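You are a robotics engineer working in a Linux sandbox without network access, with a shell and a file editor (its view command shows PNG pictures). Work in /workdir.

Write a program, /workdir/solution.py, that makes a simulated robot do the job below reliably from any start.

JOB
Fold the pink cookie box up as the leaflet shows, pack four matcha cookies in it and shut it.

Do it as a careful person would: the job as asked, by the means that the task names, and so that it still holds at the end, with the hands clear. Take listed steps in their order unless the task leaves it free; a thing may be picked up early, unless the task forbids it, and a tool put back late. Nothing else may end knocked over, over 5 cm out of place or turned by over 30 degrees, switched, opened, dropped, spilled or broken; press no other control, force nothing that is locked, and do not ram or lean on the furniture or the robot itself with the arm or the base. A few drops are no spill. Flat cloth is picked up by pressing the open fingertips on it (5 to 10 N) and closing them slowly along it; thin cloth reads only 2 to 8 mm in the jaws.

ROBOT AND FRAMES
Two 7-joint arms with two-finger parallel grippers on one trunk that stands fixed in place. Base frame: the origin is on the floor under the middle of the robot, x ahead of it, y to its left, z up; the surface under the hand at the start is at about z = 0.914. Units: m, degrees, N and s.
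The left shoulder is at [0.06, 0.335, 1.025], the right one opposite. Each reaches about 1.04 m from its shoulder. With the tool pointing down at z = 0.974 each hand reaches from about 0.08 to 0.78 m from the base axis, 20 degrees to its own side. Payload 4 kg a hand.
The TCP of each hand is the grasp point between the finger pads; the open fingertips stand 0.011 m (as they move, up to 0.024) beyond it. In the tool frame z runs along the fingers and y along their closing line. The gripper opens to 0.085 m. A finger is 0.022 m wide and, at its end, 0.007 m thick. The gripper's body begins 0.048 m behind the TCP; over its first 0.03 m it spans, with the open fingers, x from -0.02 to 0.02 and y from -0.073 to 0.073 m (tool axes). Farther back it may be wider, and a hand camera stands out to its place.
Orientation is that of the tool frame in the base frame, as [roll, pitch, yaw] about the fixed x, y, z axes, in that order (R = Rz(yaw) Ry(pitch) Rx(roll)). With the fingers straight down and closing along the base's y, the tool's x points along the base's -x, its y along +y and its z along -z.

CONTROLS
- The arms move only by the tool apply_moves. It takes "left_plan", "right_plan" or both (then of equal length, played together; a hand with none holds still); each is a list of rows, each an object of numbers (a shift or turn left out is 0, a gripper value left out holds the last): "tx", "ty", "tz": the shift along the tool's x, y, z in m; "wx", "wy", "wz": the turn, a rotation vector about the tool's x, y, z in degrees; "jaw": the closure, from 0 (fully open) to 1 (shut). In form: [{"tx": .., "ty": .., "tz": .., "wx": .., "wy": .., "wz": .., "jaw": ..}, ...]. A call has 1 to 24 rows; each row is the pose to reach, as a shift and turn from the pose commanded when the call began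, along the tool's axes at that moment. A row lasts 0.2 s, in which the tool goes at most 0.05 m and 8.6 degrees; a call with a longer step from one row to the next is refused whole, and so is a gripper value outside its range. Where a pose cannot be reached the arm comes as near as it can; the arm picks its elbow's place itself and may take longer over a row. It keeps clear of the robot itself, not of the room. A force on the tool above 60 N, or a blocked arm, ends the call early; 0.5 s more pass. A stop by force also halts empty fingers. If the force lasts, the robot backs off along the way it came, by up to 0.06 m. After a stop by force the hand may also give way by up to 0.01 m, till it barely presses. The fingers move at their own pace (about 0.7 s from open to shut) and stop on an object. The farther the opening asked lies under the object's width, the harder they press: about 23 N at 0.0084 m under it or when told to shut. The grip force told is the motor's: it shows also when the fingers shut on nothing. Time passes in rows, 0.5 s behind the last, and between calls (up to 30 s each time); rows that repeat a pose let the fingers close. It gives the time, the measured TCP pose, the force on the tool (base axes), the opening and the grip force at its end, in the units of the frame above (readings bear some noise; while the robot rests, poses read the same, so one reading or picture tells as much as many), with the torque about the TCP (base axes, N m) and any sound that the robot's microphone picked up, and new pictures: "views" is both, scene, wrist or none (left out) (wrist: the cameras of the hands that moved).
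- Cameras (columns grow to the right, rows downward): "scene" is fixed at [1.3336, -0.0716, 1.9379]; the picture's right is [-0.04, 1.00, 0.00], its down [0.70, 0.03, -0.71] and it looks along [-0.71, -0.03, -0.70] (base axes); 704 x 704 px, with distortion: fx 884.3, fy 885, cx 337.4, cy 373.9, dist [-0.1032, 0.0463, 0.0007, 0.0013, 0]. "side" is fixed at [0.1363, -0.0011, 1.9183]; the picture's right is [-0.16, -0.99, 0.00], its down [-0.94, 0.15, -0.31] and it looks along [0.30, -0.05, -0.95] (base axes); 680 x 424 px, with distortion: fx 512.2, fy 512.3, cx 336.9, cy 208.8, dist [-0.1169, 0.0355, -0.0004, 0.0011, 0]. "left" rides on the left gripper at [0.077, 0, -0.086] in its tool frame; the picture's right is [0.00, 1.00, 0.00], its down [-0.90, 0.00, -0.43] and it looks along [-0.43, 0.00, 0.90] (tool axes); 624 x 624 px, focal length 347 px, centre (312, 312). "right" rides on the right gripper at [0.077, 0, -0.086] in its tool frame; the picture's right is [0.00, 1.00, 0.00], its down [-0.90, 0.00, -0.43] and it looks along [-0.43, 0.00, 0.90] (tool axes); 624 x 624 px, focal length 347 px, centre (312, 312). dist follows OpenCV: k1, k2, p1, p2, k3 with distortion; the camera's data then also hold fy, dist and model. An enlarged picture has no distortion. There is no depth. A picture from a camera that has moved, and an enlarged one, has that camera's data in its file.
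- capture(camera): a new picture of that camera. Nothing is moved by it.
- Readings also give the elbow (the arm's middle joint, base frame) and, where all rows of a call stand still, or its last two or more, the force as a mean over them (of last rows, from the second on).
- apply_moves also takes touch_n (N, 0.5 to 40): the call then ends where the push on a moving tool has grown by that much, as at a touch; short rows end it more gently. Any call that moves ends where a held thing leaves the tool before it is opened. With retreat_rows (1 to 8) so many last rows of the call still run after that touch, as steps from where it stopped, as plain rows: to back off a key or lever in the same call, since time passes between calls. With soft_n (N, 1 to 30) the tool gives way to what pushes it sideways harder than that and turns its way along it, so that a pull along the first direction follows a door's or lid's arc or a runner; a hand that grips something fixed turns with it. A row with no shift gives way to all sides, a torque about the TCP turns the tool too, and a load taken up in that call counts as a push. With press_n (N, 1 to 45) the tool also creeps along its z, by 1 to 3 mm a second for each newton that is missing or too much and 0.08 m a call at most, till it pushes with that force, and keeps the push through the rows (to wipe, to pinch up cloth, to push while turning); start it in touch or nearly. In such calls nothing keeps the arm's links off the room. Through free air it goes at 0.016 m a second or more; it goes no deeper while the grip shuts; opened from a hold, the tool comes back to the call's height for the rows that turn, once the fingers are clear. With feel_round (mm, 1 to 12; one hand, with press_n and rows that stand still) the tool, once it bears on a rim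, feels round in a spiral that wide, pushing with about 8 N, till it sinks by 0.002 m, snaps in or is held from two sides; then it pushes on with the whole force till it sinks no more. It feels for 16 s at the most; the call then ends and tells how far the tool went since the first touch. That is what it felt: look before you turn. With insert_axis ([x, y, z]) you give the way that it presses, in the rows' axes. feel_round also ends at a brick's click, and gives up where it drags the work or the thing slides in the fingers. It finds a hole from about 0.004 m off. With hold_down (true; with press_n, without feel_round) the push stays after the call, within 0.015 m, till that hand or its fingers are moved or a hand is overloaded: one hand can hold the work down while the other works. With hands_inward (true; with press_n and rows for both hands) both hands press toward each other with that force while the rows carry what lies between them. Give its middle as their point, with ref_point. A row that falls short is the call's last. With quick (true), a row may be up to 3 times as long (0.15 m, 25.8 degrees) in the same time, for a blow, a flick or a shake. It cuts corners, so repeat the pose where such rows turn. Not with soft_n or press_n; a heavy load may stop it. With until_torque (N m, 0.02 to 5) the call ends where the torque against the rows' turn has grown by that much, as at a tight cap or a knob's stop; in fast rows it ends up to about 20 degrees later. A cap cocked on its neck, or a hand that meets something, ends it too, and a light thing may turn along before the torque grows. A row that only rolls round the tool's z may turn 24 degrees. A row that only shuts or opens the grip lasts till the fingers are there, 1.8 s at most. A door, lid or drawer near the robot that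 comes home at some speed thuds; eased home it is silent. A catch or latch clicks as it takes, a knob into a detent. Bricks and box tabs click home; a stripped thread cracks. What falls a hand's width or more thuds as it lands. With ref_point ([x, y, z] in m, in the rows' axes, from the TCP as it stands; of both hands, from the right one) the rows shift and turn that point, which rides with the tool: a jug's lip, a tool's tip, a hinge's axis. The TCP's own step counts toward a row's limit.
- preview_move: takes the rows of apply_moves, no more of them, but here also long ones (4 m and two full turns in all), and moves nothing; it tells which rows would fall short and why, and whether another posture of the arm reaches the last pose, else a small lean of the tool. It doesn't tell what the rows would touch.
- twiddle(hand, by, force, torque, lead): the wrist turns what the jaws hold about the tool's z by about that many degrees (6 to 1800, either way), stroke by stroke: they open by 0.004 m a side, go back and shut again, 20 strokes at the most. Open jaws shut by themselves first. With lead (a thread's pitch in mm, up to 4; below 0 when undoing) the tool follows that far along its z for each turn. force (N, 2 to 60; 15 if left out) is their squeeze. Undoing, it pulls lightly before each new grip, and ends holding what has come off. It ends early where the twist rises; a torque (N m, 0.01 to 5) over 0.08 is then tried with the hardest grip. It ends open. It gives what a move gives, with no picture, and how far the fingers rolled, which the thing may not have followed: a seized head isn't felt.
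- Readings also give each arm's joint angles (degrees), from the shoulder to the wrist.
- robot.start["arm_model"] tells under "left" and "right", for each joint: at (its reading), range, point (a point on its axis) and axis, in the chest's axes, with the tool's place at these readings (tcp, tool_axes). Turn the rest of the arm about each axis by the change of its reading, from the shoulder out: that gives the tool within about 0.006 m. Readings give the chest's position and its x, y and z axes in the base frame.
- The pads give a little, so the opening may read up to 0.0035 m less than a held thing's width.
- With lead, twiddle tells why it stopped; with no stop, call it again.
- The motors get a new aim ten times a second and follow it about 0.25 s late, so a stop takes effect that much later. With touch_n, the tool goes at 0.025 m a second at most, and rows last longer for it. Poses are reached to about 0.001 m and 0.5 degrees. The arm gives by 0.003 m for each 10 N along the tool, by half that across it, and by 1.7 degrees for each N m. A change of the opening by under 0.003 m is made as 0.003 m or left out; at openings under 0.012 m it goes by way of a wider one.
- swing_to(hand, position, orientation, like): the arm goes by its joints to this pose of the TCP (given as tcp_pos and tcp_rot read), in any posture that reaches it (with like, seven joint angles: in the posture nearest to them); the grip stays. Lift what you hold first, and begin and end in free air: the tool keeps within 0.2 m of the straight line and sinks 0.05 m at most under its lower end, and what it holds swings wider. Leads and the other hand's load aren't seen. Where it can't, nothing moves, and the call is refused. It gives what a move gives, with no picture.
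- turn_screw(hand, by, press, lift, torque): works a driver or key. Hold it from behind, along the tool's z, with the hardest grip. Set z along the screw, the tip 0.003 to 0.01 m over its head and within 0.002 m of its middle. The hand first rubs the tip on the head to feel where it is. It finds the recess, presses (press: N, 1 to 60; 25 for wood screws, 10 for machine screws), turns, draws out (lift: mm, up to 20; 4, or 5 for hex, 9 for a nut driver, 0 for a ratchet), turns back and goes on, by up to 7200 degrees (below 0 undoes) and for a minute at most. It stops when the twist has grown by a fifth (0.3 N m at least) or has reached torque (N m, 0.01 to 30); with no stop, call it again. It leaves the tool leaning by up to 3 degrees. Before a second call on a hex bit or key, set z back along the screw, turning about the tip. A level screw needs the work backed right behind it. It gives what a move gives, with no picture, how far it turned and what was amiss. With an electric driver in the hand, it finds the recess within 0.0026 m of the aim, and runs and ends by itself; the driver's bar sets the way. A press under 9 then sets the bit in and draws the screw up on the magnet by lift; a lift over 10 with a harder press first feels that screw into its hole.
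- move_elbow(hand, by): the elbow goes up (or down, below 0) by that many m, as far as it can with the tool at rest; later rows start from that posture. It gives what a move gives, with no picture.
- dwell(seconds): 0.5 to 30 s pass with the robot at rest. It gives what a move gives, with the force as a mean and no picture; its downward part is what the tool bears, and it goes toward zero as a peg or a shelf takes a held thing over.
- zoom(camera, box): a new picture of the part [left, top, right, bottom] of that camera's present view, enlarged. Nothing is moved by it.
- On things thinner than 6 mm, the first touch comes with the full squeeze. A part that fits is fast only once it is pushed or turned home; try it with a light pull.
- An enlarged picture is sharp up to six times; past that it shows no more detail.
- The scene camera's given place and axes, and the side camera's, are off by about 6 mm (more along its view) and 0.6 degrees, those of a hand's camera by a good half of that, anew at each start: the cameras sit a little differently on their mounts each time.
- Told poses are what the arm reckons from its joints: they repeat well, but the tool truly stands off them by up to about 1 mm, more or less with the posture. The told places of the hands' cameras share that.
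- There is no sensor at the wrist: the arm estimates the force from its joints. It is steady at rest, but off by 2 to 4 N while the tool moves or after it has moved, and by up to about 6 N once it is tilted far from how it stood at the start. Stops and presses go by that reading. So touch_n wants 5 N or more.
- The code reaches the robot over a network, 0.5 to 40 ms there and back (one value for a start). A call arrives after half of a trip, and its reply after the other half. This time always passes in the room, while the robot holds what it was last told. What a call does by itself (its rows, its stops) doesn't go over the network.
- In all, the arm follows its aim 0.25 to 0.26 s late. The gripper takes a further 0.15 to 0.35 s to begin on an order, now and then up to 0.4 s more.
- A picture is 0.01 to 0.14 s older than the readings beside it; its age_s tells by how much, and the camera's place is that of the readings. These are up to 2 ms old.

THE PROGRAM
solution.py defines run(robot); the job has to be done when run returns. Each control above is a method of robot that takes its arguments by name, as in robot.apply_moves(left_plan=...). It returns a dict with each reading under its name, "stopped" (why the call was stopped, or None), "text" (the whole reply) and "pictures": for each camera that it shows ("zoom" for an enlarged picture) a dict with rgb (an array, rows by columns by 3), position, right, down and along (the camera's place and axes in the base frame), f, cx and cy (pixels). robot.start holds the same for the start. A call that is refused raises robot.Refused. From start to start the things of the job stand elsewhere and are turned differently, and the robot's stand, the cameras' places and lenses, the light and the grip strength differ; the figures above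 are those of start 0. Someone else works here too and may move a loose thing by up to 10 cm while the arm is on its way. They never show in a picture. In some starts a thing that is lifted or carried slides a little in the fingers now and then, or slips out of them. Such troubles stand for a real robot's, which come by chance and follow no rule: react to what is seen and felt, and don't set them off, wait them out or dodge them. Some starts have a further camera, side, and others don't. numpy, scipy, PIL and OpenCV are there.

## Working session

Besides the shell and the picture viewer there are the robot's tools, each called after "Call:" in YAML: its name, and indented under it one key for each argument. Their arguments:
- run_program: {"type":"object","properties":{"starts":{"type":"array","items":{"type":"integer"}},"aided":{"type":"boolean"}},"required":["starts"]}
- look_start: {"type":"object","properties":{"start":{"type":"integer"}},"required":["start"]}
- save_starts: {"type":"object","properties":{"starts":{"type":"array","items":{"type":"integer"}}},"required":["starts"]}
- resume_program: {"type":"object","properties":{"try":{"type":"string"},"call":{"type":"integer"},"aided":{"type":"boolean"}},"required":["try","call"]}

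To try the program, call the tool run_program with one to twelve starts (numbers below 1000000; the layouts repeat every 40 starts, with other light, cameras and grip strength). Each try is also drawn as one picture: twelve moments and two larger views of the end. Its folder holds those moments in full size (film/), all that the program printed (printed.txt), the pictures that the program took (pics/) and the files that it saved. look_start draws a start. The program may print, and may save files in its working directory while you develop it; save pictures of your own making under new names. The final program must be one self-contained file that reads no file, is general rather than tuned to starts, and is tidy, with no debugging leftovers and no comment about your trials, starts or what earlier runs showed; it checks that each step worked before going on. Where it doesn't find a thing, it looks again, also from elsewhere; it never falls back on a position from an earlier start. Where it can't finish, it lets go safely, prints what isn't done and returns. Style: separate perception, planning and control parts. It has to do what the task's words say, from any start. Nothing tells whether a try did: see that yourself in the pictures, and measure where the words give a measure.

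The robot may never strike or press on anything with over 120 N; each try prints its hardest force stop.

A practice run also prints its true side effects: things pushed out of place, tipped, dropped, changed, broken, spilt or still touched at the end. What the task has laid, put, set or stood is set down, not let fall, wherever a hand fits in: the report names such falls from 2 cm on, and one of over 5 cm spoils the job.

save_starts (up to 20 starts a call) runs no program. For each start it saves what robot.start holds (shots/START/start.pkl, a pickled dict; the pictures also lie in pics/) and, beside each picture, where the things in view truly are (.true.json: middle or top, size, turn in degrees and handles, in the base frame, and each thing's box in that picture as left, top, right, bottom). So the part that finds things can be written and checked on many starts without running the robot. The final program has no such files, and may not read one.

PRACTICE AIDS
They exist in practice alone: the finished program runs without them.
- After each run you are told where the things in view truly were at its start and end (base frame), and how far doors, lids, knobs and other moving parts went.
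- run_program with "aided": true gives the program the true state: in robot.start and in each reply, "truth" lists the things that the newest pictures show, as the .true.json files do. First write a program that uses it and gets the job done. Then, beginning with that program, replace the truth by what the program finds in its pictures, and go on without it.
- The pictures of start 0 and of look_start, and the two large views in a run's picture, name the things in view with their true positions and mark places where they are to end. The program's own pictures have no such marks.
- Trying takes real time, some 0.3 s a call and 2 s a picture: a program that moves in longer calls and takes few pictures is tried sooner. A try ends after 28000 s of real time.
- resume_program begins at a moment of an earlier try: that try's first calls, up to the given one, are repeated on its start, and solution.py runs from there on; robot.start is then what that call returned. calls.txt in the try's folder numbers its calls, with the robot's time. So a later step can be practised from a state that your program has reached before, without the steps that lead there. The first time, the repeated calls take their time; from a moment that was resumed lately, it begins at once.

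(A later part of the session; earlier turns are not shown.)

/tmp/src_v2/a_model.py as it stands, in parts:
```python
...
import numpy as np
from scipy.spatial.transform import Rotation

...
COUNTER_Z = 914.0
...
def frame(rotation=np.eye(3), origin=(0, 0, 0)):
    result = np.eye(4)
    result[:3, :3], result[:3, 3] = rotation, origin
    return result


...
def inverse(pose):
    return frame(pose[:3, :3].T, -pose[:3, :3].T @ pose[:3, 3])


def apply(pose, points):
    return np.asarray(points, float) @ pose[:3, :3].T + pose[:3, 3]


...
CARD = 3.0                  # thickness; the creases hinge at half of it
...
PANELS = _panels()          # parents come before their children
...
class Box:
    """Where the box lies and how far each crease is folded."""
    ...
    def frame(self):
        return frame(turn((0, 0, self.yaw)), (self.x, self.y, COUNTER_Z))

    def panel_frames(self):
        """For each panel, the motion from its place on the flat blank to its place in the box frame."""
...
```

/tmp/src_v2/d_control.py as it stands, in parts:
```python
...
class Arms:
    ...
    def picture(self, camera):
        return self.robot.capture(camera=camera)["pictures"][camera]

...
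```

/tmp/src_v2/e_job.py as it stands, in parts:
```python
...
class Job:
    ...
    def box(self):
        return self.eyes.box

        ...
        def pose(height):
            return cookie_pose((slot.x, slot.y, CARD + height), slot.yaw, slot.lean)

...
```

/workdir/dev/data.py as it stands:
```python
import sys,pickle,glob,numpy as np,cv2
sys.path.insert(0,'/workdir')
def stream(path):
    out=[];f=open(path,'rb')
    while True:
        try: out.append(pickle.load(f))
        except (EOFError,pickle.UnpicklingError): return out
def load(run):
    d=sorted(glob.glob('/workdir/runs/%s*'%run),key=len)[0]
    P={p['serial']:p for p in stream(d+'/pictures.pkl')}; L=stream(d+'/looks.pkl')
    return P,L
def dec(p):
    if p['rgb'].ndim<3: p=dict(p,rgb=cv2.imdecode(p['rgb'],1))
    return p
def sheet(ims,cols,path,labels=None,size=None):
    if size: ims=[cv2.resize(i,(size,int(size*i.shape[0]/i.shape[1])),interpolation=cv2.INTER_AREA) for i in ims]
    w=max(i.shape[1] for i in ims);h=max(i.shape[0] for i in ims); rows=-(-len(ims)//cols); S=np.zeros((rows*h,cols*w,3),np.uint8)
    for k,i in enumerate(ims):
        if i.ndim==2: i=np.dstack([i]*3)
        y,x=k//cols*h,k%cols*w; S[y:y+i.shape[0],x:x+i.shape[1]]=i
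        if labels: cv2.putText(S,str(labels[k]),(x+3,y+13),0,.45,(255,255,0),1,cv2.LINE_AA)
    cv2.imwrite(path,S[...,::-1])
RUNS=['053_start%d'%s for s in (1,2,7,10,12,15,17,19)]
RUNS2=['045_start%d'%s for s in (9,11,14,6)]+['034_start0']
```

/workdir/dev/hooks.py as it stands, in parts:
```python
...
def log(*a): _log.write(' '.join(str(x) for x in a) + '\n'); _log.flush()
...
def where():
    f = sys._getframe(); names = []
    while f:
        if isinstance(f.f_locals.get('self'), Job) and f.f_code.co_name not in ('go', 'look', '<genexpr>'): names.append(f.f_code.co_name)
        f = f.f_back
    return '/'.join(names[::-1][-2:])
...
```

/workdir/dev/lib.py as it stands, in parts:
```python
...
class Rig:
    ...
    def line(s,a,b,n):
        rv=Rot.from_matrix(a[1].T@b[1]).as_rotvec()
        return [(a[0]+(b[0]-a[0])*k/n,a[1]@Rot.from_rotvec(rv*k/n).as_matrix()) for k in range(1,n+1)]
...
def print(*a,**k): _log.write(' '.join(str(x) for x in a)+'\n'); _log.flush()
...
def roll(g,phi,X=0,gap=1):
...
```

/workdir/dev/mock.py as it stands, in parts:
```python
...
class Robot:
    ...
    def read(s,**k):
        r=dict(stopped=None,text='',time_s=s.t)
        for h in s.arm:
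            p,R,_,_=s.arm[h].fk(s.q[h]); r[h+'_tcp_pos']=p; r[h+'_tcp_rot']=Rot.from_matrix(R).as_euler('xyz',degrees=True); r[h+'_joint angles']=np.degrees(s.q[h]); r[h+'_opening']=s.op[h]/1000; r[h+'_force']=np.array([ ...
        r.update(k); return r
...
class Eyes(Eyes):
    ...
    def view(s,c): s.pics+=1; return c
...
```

View /tmp/a.png

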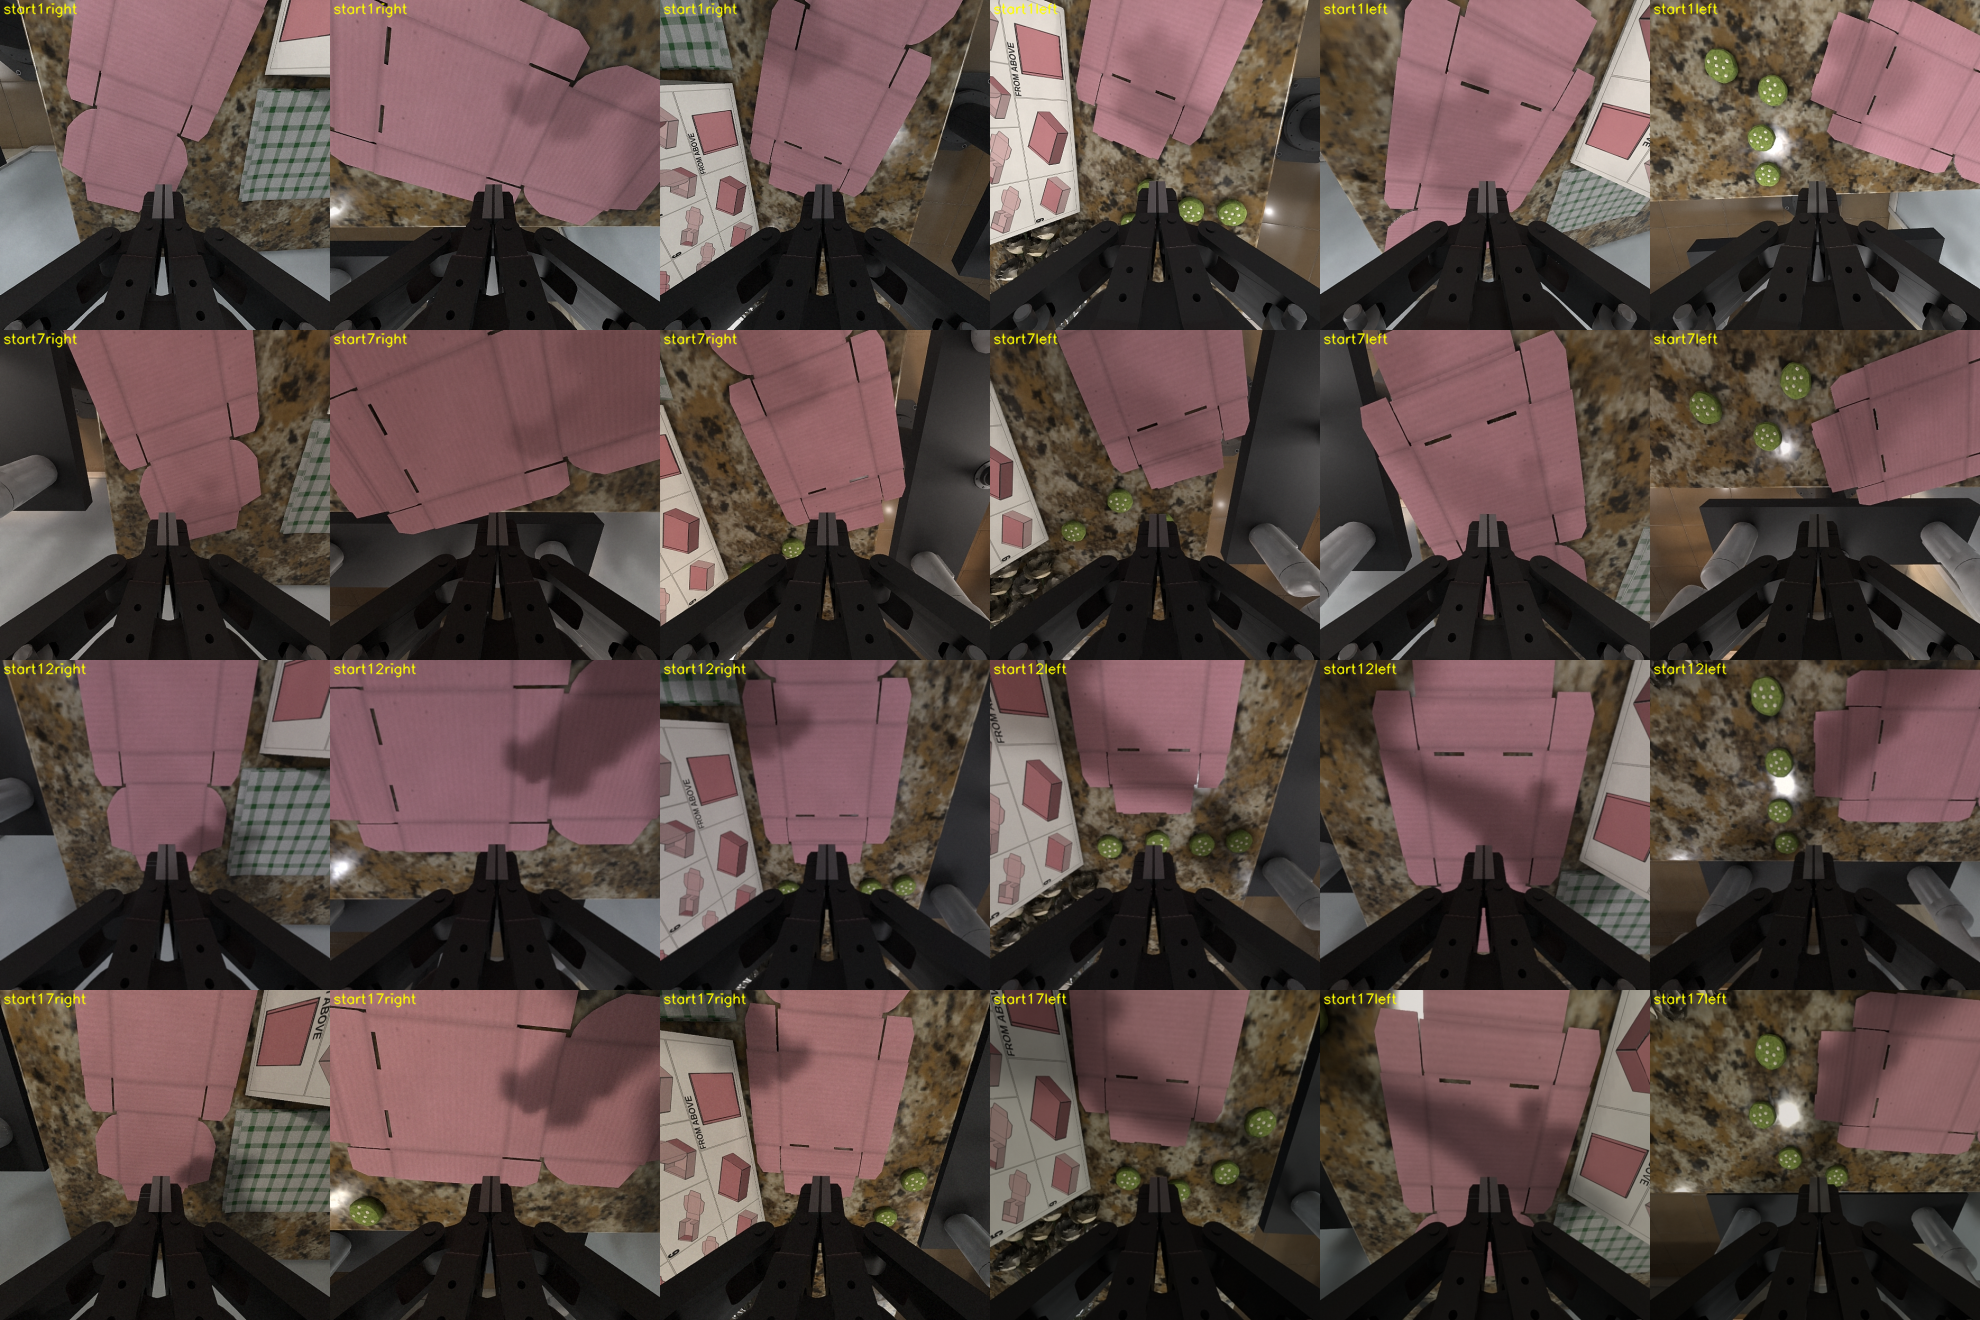

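```bash
cd /workdir && python3 - <<'E'
import sys; sys.path.insert(0,'dev')
from data import *
P,L=load('053_start17')
ims=[];lab=[]
for l in L:
    if l['where'] in('fold_front_wall/level_ears','lower_tray','shut_lid/take_over_lid','shut_lid'):
        p=dec(P[l['serials'][0]]); rgb=p['rgb'][:420]
        f=np.log(cv2.GaussianBlur(rgb.astype(np.float32),(0,0),.7)+8); m=f[...,0]+f[...,2]-2*f[...,1]
        ims+= [rgb]; lab+=[l['where']]
        ims+= [np.clip(128+m*200,0,255).astype(np.uint8)]; lab+=['']
sheet([ims[i] for i in (0,2,4,1,3,5)],3,'/tmp/a.png')
E
```

```text
(no output)
```

View /tmp/a.png

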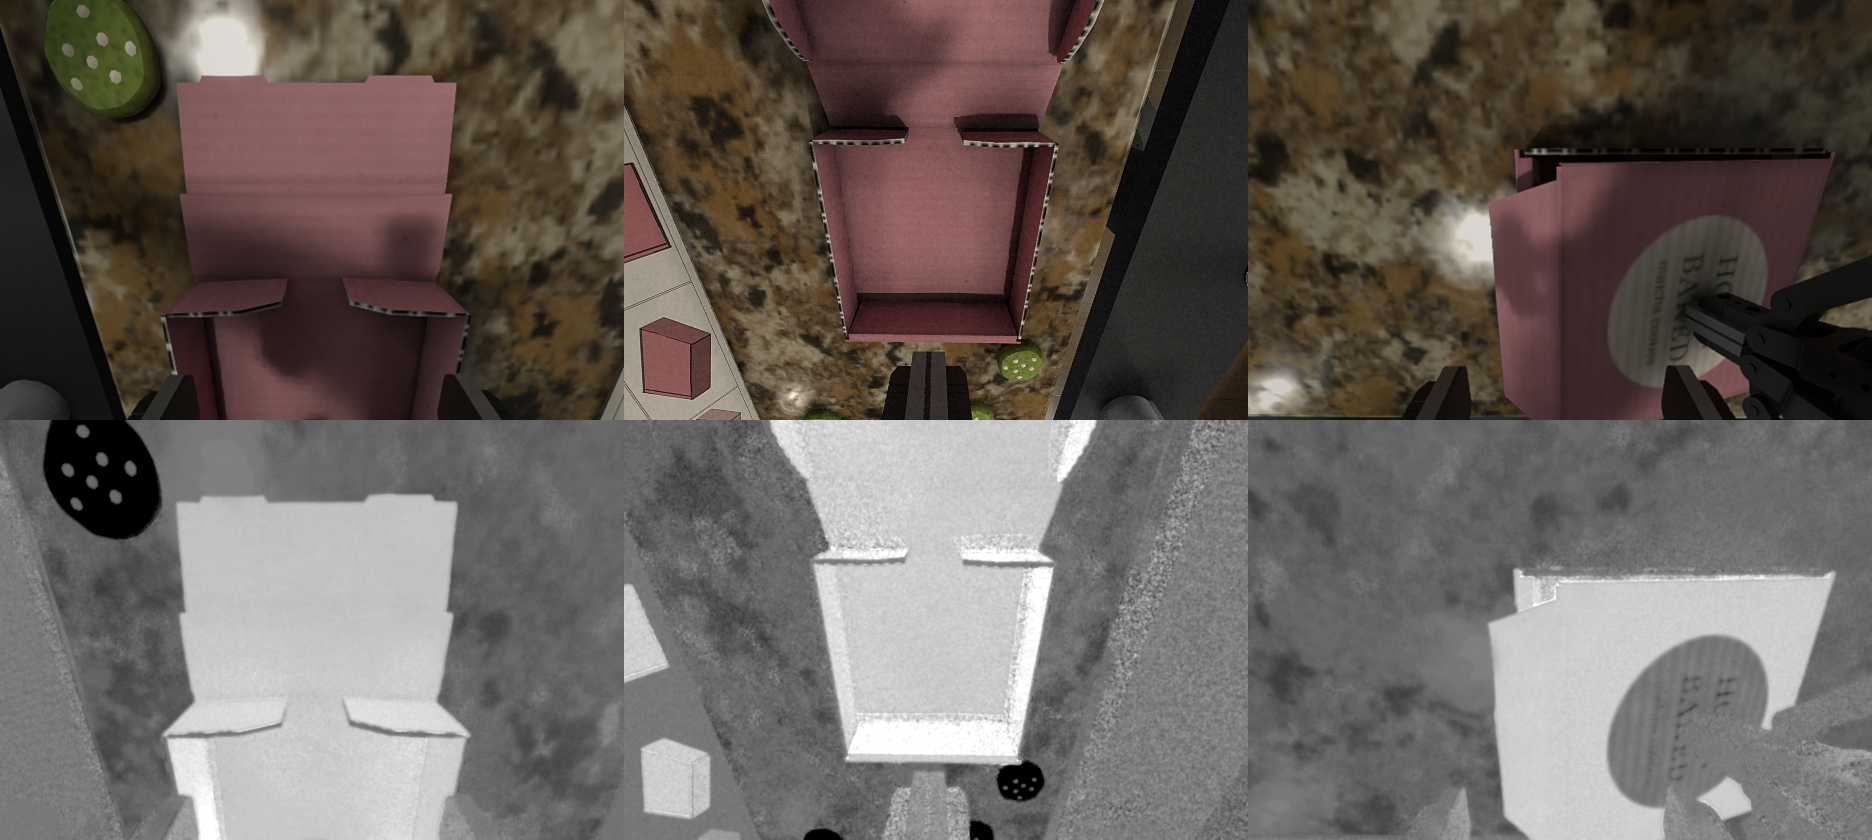

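```bash
cd /workdir
python3 - <<'E'
import sys; sys.path.insert(0,'dev')
from data import *
P,L=load('053_start7')
for s in (1,2,4,13):
    p=P[s]; print({k:(v if k not in('rgb','truth','outline','reading') else '') for k,v in p.items()})
for t in P[1]['truth']: print(t)
E
```

```text
{'position': array([1.0101, 0.6472, 1.9044]), 'right': array([-0.7507,  0.6606,  0.    ]), 'down': array([ 0.463 ,  0.5261, -0.7133]), 'along': array([-0.4712, -0.5355, -0.7008]), 'f': 884.3, 'cx': 337.4, 'cy': 373.9, 'fy': 885.0, 'dist': array([-0.1032,  0.0463,  0.0007,  0.0013,  0.    ]), 'model': 'radial', 'age_s': 0.081, 'rgb': '', 'truth': '', 'name': 'scene', 'outline': '', 'serial': 1, 'reading': ''}
{'position': array([ 0.3899, -0.2724,  1.2535]), 'right': array([ 0.7627, -0.6468, -0.0009]), 'down': array([-0.5832, -0.6883,  0.4315]), 'along': array([-0.2797, -0.3286, -0.902 ]), 'f': 347.1, 'cx': 312.0, 'cy': 312.0, 'age_s': 0.048, 'rgb': '', 'truth': '', 'name': 'right', 'outline': '', 'serial': 2, 'reading': ''}
{'position': array([0.2208, 0.2299, 1.9024]), 'right': array([-0.788 , -0.6156,  0.    ]), 'down': array([-0.5804,  0.7429, -0.3334]), 'along': array([ 0.2053, -0.2627, -0.9428]), 'f': 474.1, 'cx': 336.9, 'cy': 208.8, 'fy': 474.2, 'dist': array([-0.1169,  0.0355, -0.0004,  0.0011,  0.    ]), 'model': 'radial', 'age_s': 0.085, 'rgb': '', 'truth': '', 'name': 'side', 'outline': '', 'serial': 4, 'reading': ''}
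{'position': array([4.6260e-01, 6.0000e-04, 1.1177e+00]), 'right': array([ 0.28  , -0.8702,  0.4054]), 'down': array([-0.9111, -0.1078,  0.3979]), 'along': array([-0.3025, -0.4808, -0.8229]), 'f': 347.1, 'cx': 312.0, 'cy': 312.0, 'age_s': 0.043, 'rgb': '', 'truth': '', 'name': 'left', 'outline': '', 'serial': 13, 'reading': ''}
{'name': 'pink cookie box', 'centre': [0.417, -0.109, 0.915], 'size': [0.153, 0.163, 0.003], 'yaw': -162.0, 'tilt': 0, 'foot_top_z': [0.914, 0.917]}
{'name': 'matcha cookie', 'centre': [0.406, 0.169, 0.923], 'size': [0.05, 0.049, 0.018], 'yaw': -36.0, 'tilt': 0, 'foot_top_z': [0.914, 0.932]}
{'name': 'pink cookie box inside', 'top': [0.418, -0.111, 0.917], 'size': [0.126, 0.126], 'yaw': -162.0}
{'name': 'matcha cookie', 'centre': [0.491, 0.114, 0.923], 'size': [0.05, 0.049, 0.018], 'yaw': 20.0, 'tilt': 0, 'foot_top_z': [0.914, 0.932]}
{'name': 'matcha cookie', 'centre': [0.453, 0.269, 0.923], 'size': [0.05, 0.049, 0.018], 'yaw': -60.0, 'tilt': 0, 'foot_top_z': [0.914, 0.932]}
{'name': 'matcha cookie', 'centre': [0.598, 0.188, 0.923], 'size': [0.05, 0.049, 0.018], 'yaw': 128.0, 'tilt': 0, 'foot_top_z': [0.914, 0.932]}
{'name': 'pink cookie box right lid wing', 'centre': [0.395, -0.338, 0.915], 'handles': [[0.384, -0.354, 0.915]], 'moves': 'turns', 'axis': [-0.31, 0.95, 0.0], 'pivot': [0.412, -0.329, 0.915], 'now': 0.0, 'shut_open': [90.0, 0.0]}
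{'name': 'pink cookie box right back ear', 'centre': [0.353, -0.241, 0.915], 'handles': [[0.363, -0.26, 0.915]], 'moves': 'turns', 'axis': [-0.95, -0.31, 0.0], 'pivot': [0.344, -0.215, 0.915], 'now': 0.0, 'shut_open': [90.0, 0.0]}
{'name': 'pink cookie box lid', 'centre': [0.481, -0.307, 0.915], 'moves': 'turns', 'axis': [-0.95, -0.31, 0.0], 'pivot': [0.457, -0.234, 0.915], 'now': 0.0, 'shut_open': [90.0, 0.0]}
{'name': 'pink cookie box back wall', 'centre': [0.45, -0.211, 0.915], 'moves': 'turns', 'axis': [-0.95, -0.31, 0.0], 'pivot': [0.442, -0.187, 0.915], 'now': -0.0, 'shut_open': [90.0, 0.0]}
{'name': 'pink cookie box lid flap', 'centre': [0.51, -0.4, 0.915], 'handles': [[0.514, -0.412, 0.915]], 'moves': 'turns', 'axis': [-0.95, -0.31, 0.0], 'pivot': [0.504, -0.38, 0.915], 'now': 0.0, 'shut_open': [90.0, 0.0]}
{'name': 'pink cookie box right side', 'centre': [0.32, -0.14, 0.915], 'moves': 'turns', 'axis': [-0.31, 0.95, 0.0], 'pivot': [0.344, -0.132, 0.915], 'now': -0.0, 'shut_open': [90.0, 0.0]}
{'name': 'pink cookie box left lid wing', 'centre': [0.569, -0.283, 0.915], 'handles': [[0.586, -0.289, 0.915]], 'moves': 'turns', 'axis': [0.31, -0.95, 0.0], 'pivot': [0.549, -0.285, 0.915], 'now': 0.0, 'shut_open': [90.0, 0.0]}
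{'name': 'pink cookie box left back ear', 'centre': [0.546, -0.179, 0.915], 'handles': [[0.543, -0.203, 0.915]], 'moves': 'turns', 'axis': [-0.95, -0.31, 0.0], 'pivot': [0.538, -0.152, 0.915], 'now': 0.0, 'shut_open': [90.0, 0.0]}
{'name': 'white rose', 'centre': [0.702, 0.536, 0.93], 'size': [0.058, 0.058, 0.44], 'yaw': -103.0, 'tilt': 86, 'foot_top_z': [0.888, 0.972]}
{'name': 'white rose', 'centre': [0.726, 0.572, 0.942], 'size': [0.058, 0.058, 0.4], 'yaw': -143.0, 'tilt': 83, 'foot_top_z': [0.886, 0.999]}
```

```bash
cd /workdir && export OMP_NUM_THREADS=1 OPENBLAS_NUM_THREADS=1 && cat src/a_model.py > /tmp/am.py && python3 - <<'E'
import sys; sys.path.insert(0,'dev'); sys.path.insert(0,'/tmp')
from data import *
from am import *
import pickle,os
print(os.listdir('shots/3'))
def stats(p,box,cookies):
    rgb=np.asarray(p['rgb']); K=np.array([[p['f'],0,p['cx']-.5],[0,p.get('fy',p['f']),p['cy']-.5],[0,0,1]])
    if 'dist' in p: rgb=cv2.undistort(rgb,K,np.array(p['dist']))
    T=frame(np.array([p['right'],p['down'],p['along']]).T,np.array(p['position'])*1000)
    f=np.log(cv2.GaussianBlur(rgb.astype(np.float32),(0,0),1)+8); m=f[...,0]+f[...,2]-2*f[...,1]
    def samp(pts):
        q=apply(inverse(T),pts); uv=(q/q[:,2:])@K.T; ok=(q[:,2]>0)&(uv[:,0]>0)&(uv[:,0]<rgb.shape[1]-1)&(uv[:,1]>0)&(uv[:,1]<(rgb.shape[0]-1 if 'dist' in p else 330))
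        uv=uv[ok].astype(int); return m[uv[:,1],uv[:,0]]
    g=np.array([(x,y,3) for x in range(-60,61,6) for y in range(-260,170,6)],float)
    o=np.array([(x,y,0) for x in (145,150,155,160) for y in range(-260,170,3)],float)
    a=samp(apply(box.frame,g)); b=samp(apply(box.frame,o)); c=samp(cookies)
    if len(a)<100 or len(b)<30: return ''
    return 'pink %.2f %.2f bg %.2f %.2f %.2f med %.2f c %.2f|'%(*np.percentile(a,[25,75]),*np.percentile(b,[5,50,90]),np.median(m),np.median(c) if len(c) else 0)
for s in range(20):
    st=pickle.load(open('shots/%d/start.pkl'%s,'rb')); import json
    tr=[t for f in glob.glob('shots/%d/pics/*.true.json'%s) for t in (lambda j: j if isinstance(j,list) else j['things'])(json.load(open(f)))]
    b=[t for t in tr if t['name']=='pink cookie box'][0]; box=Box(b['centre'][0]*1000,b['centre'][1]*1000,b['yaw']%360-180)
    ck=np.array([np.array(t['centre'])*1000+(dx,dy,9) for t in tr if t['name']=='matcha cookie' for dx in(-8,0,8) for dy in (-8,0,8)])
    print(s,*[n[:2]+' '+stats(p,box,ck) for n,p in st['pictures'].items()])
E
```

```text
['start.pkl', 'pics']
0 sc pink 0.34 0.35 bg -0.69 -0.17 -0.09 med -0.07 c -0.64| ri pink 0.34 0.35 bg -0.29 -0.17 -0.13 med -0.06 c 0.00| le  si pink -0.01 0.33 bg -0.29 -0.17 -0.13 med -0.07 c -0.77|
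1 sc pink 0.38 0.39 bg -0.13 -0.08 0.01 med -0.01 c -0.69| ri  le  si pink 0.35 0.36 bg -0.20 -0.13 0.01 med -0.07 c -0.60|
2 sc pink 0.39 0.40 bg -0.17 -0.09 -0.06 med -0.02 c -0.66| ri  le  si pink 0.39 0.41 bg -0.20 -0.12 -0.06 med -0.03 c -0.52|
3 sc pink 0.34 0.35 bg -0.23 -0.15 -0.13 med -0.07 c -0.50| ri  le  si pink -0.03 0.34 bg -0.25 -0.16 -0.13 med -0.06 c -0.64|
4 sc pink 0.09 0.47 bg -0.15 -0.06 -0.02 med 0.02 c -0.68| ri  le  si pink 0.45 0.47 bg -0.17 -0.08 -0.03 med -0.01 c -0.51|
5 sc pink 0.34 0.35 bg -0.23 -0.14 -0.08 med -0.08 c -0.68| ri  le  si pink 0.37 0.38 bg -0.22 -0.12 -0.08 med -0.03 c -0.54|
6 sc pink 0.40 0.41 bg -0.13 -0.07 -0.05 med -0.00 c -0.73| ri  le  si pink 0.38 0.39 bg -0.20 -0.10 -0.08 med -0.04 c -0.48|
7 sc pink 0.37 0.38 bg -0.16 -0.09 -0.06 med -0.03 c -0.66| ri  le  si pink 0.05 0.39 bg -0.16 -0.10 -0.07 med -0.01 c -0.15|
8 sc pink 0.36 0.39 bg -0.23 -0.08 -0.04 med -0.00 c -0.70| ri  le  si pink 0.36 0.39 bg -0.19 -0.09 -0.06 med -0.03 c -0.63|
9 sc pink 0.38 0.40 bg -0.16 -0.08 -0.03 med -0.01 c -0.43| ri  le  si pink 0.42 0.44 bg -0.05 0.01 0.21 med 0.05 c -0.57|
10 sc pink 0.37 0.38 bg -0.19 -0.09 -0.07 med -0.02 c -0.68| ri  le  si pink 0.19 0.34 bg -0.26 -0.14 -0.12 med -0.07 c -0.63|
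11 sc pink 0.37 0.40 bg -0.16 -0.09 -0.04 med -0.03 c -0.69| ri  le  si pink -0.00 0.37 bg -0.16 -0.07 0.00 med -0.04 c -0.59|
12 sc pink 0.42 0.44 bg -0.11 -0.02 0.03 med 0.02 c -0.56| ri  le  si pink 0.04 0.41 bg -0.12 0.03 0.04 med 0.01 c -0.54|
13 sc pink 0.36 0.39 bg -0.21 -0.12 -0.08 med -0.05 c -0.68| ri  le  si pink -0.02 0.39 bg -0.24 -0.15 -0.10 med -0.05 c -0.62|
14 sc pink 0.33 0.35 bg -0.24 -0.09 -0.02 med -0.07 c -0.81| ri  le  si pink 0.36 0.37 bg -0.19 -0.03 0.34 med -0.05 c -0.64|
15 sc pink 0.38 0.39 bg -0.19 -0.09 -0.00 med -0.03 c -0.45| ri  le  si pink 0.39 0.40 bg -0.20 -0.11 -0.01 med -0.03 c -0.53|
16 sc pink 0.09 0.42 bg -0.13 -0.07 -0.05 med -0.00 c -0.63| ri  le  si pink 0.35 0.38 bg -0.20 -0.12 -0.10 med -0.05 c -0.60|
17 sc pink 0.34 0.37 bg -0.16 -0.02 0.13 med -0.05 c -0.68| ri  le  si pink -0.06 0.31 bg -0.18 -0.06 0.21 med -0.08 c -0.64|
18 sc pink 0.31 0.38 bg -0.12 -0.07 0.03 med -0.02 c -0.48| ri  le  si pink 0.02 0.39 bg -0.14 -0.01 0.02 med -0.01 c -0.55|
19 sc pink 0.33 0.34 bg -0.21 -0.15 -0.09 med -0.07 c -0.70| ri  le  si pink -0.01 0.34 bg -0.26 -0.18 -0.13 med -0.06 c -0.60|
```

```bash
cd /workdir && cat > src/b_perception.py <<'E'

# ======================================================================================
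# Perception
# ======================================================================================

class View:
    """A picture, where its camera was, and which of its pixels the arms leave free."""

    def __init__(self, camera, picture, arm_parts, mount):
        self.camera = camera
        self.focal = np.array([picture["f"], picture.get("fy", picture["f"])])
        self.centre = np.array([picture["cx"], picture["cy"]]) - 0.5
        axes = Rotation.from_matrix(np.array([picture["right"], picture["down"], picture["along"]]).T)
        self.told = frame(axes.as_matrix(), np.array(picture["position"]) * 1000)
        self.pose = self.told @ mount
        rgb = np.asarray(picture["rgb"], np.float32)
        if picture.get("dist") is not None:
            lens = np.vstack([np.c_[np.diag(self.focal), self.centre], (0, 0, 1)])
            rgb = cv2.undistort(rgb, lens, np.array(picture["dist"]))
        self.rgb = rgb
        # Against green, pink is high and matcha low, whatever the shade and the warmth of the light.
        self.magenta = np.log(cv2.GaussianBlur(rgb, (0, 0), 0.7) + 8) @ np.float32([1, -2, 1])
        self.pink = np.clip((self.magenta - 0.07) / 0.24, 0, 1)
        self.free = np.ones(rgb.shape[:2], np.uint8)
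        for part in arm_parts:
            if not encloses(part, self.pose[:3, 3]):
                self.fill(self.free, part, 0)
        self.free = cv2.erode(self.free, np.ones((7, 7), np.uint8))

    def project(self, points, pose=None):
        """Pixels and depths of points in the base frame."""
        local = apply(inverse(self.pose if pose is None else pose), points)
        depth = np.maximum(local[..., 2:], 1.0)
        return local[..., :2] / depth * self.focal + self.centre, depth[..., 0]

    def rays(self, pixels):
        flat = (pixels - self.centre) / self.focal
        return flat @ self.pose[:3, :2].T + self.pose[:3, 2]

    def fill(self, image, corners, value):
        """Paint a convex body into an image of this view, of any scale."""
        pixels, depth = self.project(corners)
        behind = depth < NEAREST
        if behind.all():
            return
        if behind.any():
            depth = (corners - self.pose[:3, 3]) @ self.pose[:3, 2]
            share = ((depth[~behind, None] - NEAREST) / (depth[~behind, None] - depth[behind]))[..., None]
            cuts = corners[~behind, None] * (1 - share) + corners[behind] * share
            pixels = np.vstack([pixels[~behind], self.project(cuts.reshape(-1, 3))[0]])
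        pixels = (pixels + 0.5) * image.shape[1] / self.rgb.shape[1] - 0.5
        cv2.fillConvexPoly(image, cv2.convexHull(np.int32(np.round(pixels * 16))), value, shift=4)


NEAREST = 20.0


def encloses(corners, point):
    faces = ConvexHull(corners).equations
    return np.all(faces @ (*point, 1) < 0)


def sample(image, pixels):
    """The image's values at a 2-D array of pixels; 0 outside it."""
    return cv2.remap(image, np.float32(pixels), None, cv2.INTER_LINEAR)


# ---- The box's contour

def _blank():
    """A map of the flat blank's panels, and points all round each of them."""
    owners = np.full((1100, 600), -1, np.int16)
    for number, panel in enumerate(PANELS.values()):
        cv2.fillPoly(owners, [np.int32(np.round((np.array(panel.outline) - BLANK_CORNER) * 2 * 16 - 8))], number, shift=4)
    rims = []
    for number, panel in enumerate(PANELS.values()):
        corners = np.array(panel.outline, float)
        sense = np.sign(cv2.contourArea(np.float32(corners), oriented=True))
        for start, end in zip(corners, np.roll(corners, -1, axis=0)):
            count = int(np.linalg.norm(end - start) / RIM_SPACING)
            along = (end - start) / np.linalg.norm(end - start) * sense
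            for share in (np.arange(count) + 0.5) / max(count, 1):
                point = start + share * (end - start)
                column, row = np.int32((point + (along[1], -along[0]) - BLANK_CORNER) * 2)
                rims.append((number, *point, *along, owners[row, column] < 0))
    rims = np.array(rims)
    return owners, rims[:, 0].astype(int), np.c_[rims[:, 1:3], np.full(len(rims), CARD / 2)], \
        np.c_[rims[:, 3:5], np.zeros(len(rims))], rims[:, 5] > 0


BLANK_CORNER, RIM_SPACING = np.array([-150.0, -340.0]), 4.0
BLANK_MAP, RIM_PANEL, RIM_POINT, RIM_ALONG, RIM_CUT = _blank()


def panel_poses(box):
    return box.frame @ np.array(list(box.panel_frames().values()))


def rim_points(poses, chosen=slice(None)):
    poses = poses[RIM_PANEL[chosen]]
    return np.einsum("nij,nj->ni", poses[:, :3, :3], RIM_POINT[chosen]) + poses[:, :3, 3]


def first_panel(poses, eye, rays):
    """The number of the panel that each ray meets first, or -1."""
    eyes = np.einsum("kji,kj->ki", poses[:, :3, :3], eye - poses[:, :3, 3])[:, None]
    rays = rays @ poses[:, :3, :3]
    reach = (CARD / 2 - eyes[..., 2]) / (rays[..., 2] + 1e-9)
    cells = np.int32(np.clip((eyes[..., :2] + reach[..., None] * rays[..., :2] - BLANK_CORNER) * 2,
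                             0, np.array(BLANK_MAP.shape[::-1]) - 1))
    hit = (BLANK_MAP[cells[..., 1], cells[..., 0]] == np.arange(len(poses))[:, None]) & (reach > 0)
    return np.where(hit.any(axis=0), np.where(hit, reach, np.inf).argmin(axis=0), -1)


class Contour(NamedTuple):
    """Places where a view should show pink card end: against the room, or at a pale cut edge."""
    rims: np.ndarray        # which of the rim points
    pixels: np.ndarray
    normals: np.ndarray     # in the picture, away from the pink
    scale: np.ndarray       # pixels a mm


def contour(poses, view):
    points = rim_points(poses)
    pixels, depth = view.project(points)
    rims = np.flatnonzero((depth > NEAREST) & (sample(view.free, pixels[None])[0] > 0))
    points, pixels, scale = points[rims], pixels[rims], view.focal[0] / depth[rims]
    axes = poses[RIM_PANEL[rims], :3, :3]
    eye = view.pose[:3, 3]
    facing = np.sign(np.einsum("ni,ni->n", axes[:, :, 2], eye - points))[:, None]
    along = view.project(points + np.einsum("nij,nj->ni", axes, RIM_ALONG[rims]))[0] - pixels
    normals = along[:, ::-1] * (-1, 1) * facing / (np.linalg.norm(along, axis=1, keepdims=True) + 1e-9)
    to_face = np.einsum("ni,ni->n", view.project(points + axes[:, :, 2] * facing * CARD / 2)[0] - pixels, normals)
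    inner, outer = (first_panel(poses, eye, view.rays(pixels + normals * (side * (1 + scale / 2))[:, None])) for side in (-1, 1))
    cut = RIM_CUT[rims]
    shown = (inner == RIM_PANEL[rims]) & ((outer < 0) | cut & (to_face < -0.8))
    pixels = pixels + normals * np.where(cut, to_face, scale * CARD / 2)[:, None]
    return Contour(rims[shown], pixels[shown], normals[shown], scale[shown])


def find_edges(view, line, reach):
    """For each contour point: how far out the nearest clear end of pink lies, and how clear it is."""
    offsets = np.arange(-reach - 2, reach + 2.1, 0.5)
    pixels = line.pixels[:, None] + line.normals[:, None] * offsets[:, None]
    pink, free = sample(view.pink, pixels), sample(view.free, pixels)
    step = (pink[:, :-6] - pink[:, 6:]) * free[:, :-6] * free[:, 6:]
    middles = offsets[3:-3]
    best = np.argmax(step * (1 - 0.4 * np.abs(middles) / reach), axis=1)
    near = np.maximum(step, 0) ** 2 * (np.abs(middles - middles[best, None]) <= 2) + 1e-9
    return near @ middles / near.sum(axis=1), step[np.arange(len(best)), best]


class Counter(NamedTuple):
    """The free strip of the counter, from its near edge to the things that stand at the back."""
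    edge: float
    back: float

    def room_behind(self, points):
        """How far points stay in front of the leaflet, which leans away."""
        return self.back + 0.2 * (points[:, 2] - COUNTER_Z) - points[:, 0]


class Eyes:
    def __init__(self, arms):
        self.arms = arms
E
sed -i 's/^from scipy.spatial.transform import Rotation/from scipy.spatial import ConvexHull\nfrom scipy.spatial.transform import Rotation/' src/a_model.py
cat > dev/per.py <<'E'
import sys,os,time
os.environ['OMP_NUM_THREADS']='1'; os.environ['OPENBLAS_NUM_THREADS']='1'
sys.path.insert(0,'/workdir/dev')
from data import *
cv2.setNumThreads(1)
exec(compile(open('/workdir/src/a_model.py').read(),'/workdir/src/a_model.py','exec'))
exec(compile(open('/workdir/src/b_perception.py').read(),'/workdir/src/b_perception.py','exec'))
exec(compile(open('/workdir/src/c_plan.py').read(),'/workdir/src/c_plan.py','exec'))
def mkview(p,mounts=None): return View(p['name'],dec(p),p['outline'],(mounts or {}).get(p['name'],np.eye(4)))
def short(n): return n.replace(' wing','wg').replace('near','n').replace('far','f') if 'wing' in n else ''.join(w[0] for w in n.split()) if ' ' in n else n
def overlay(view,box,reach=4,zoom=1):
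    im=np.clip(view.rgb*np.where(view.free>0,1,.55)[...,None]*1.25,0,255).astype(np.uint8)
    im[(view.free==0),2]+=25
    im=cv2.resize(im,None,fx=zoom,fy=zoom,interpolation=cv2.INTER_CUBIC)
    c=contour(panel_poses(box),view)
    if len(c.rims):
        d,s=find_edges(view,c,reach)
        for p,n,dd,ss in zip(c.pixels,c.normals,d,s):
            col=(0,255,0) if ss>.45 and abs(dd)<1.5 else (255,255,0) if ss>.45 else (0,200,255)
            cv2.circle(im,tuple(np.int32(np.round(((p+.5)*zoom-.5)*16))),20,col,-1,cv2.LINE_AA,4)
    return im
E
python3 - <<'E'
exec(open('dev/per.py').read())
P,L=load('053_start7'); ims=[];lab=[]
print(len(RIM_PANEL),RIM_CUT.sum())
for l in L:
    if l['serials'][0] in (13,28,47,72,97):
        for s in l['serials']:
            if P[s]['name']=='scene' and s not in (48,): continue
            t=time.time(); v=mkview(P[s]); t1=time.time(); b=Box(**l['result']); c=contour(panel_poses(b),v); t2=time.time(); print(t1-t,t2-t1,len(c.rims))
            ims.append(overlay(v,b)); lab.append(s)
sheet(ims,3,'/tmp/a.png',lab,624)
E
```

```text
1301 489
0.05308341979980469 0.0029540061950683594 373
0.015394449234008789 0.002086162567138672 190
0.014969587326049805 0.0017609596252441406 100
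0.025299549102783203 0.002070188522338867 235
0.013561010360717773 0.002237081527709961 246
0.011846780776977539 0.0022766590118408203 144
```

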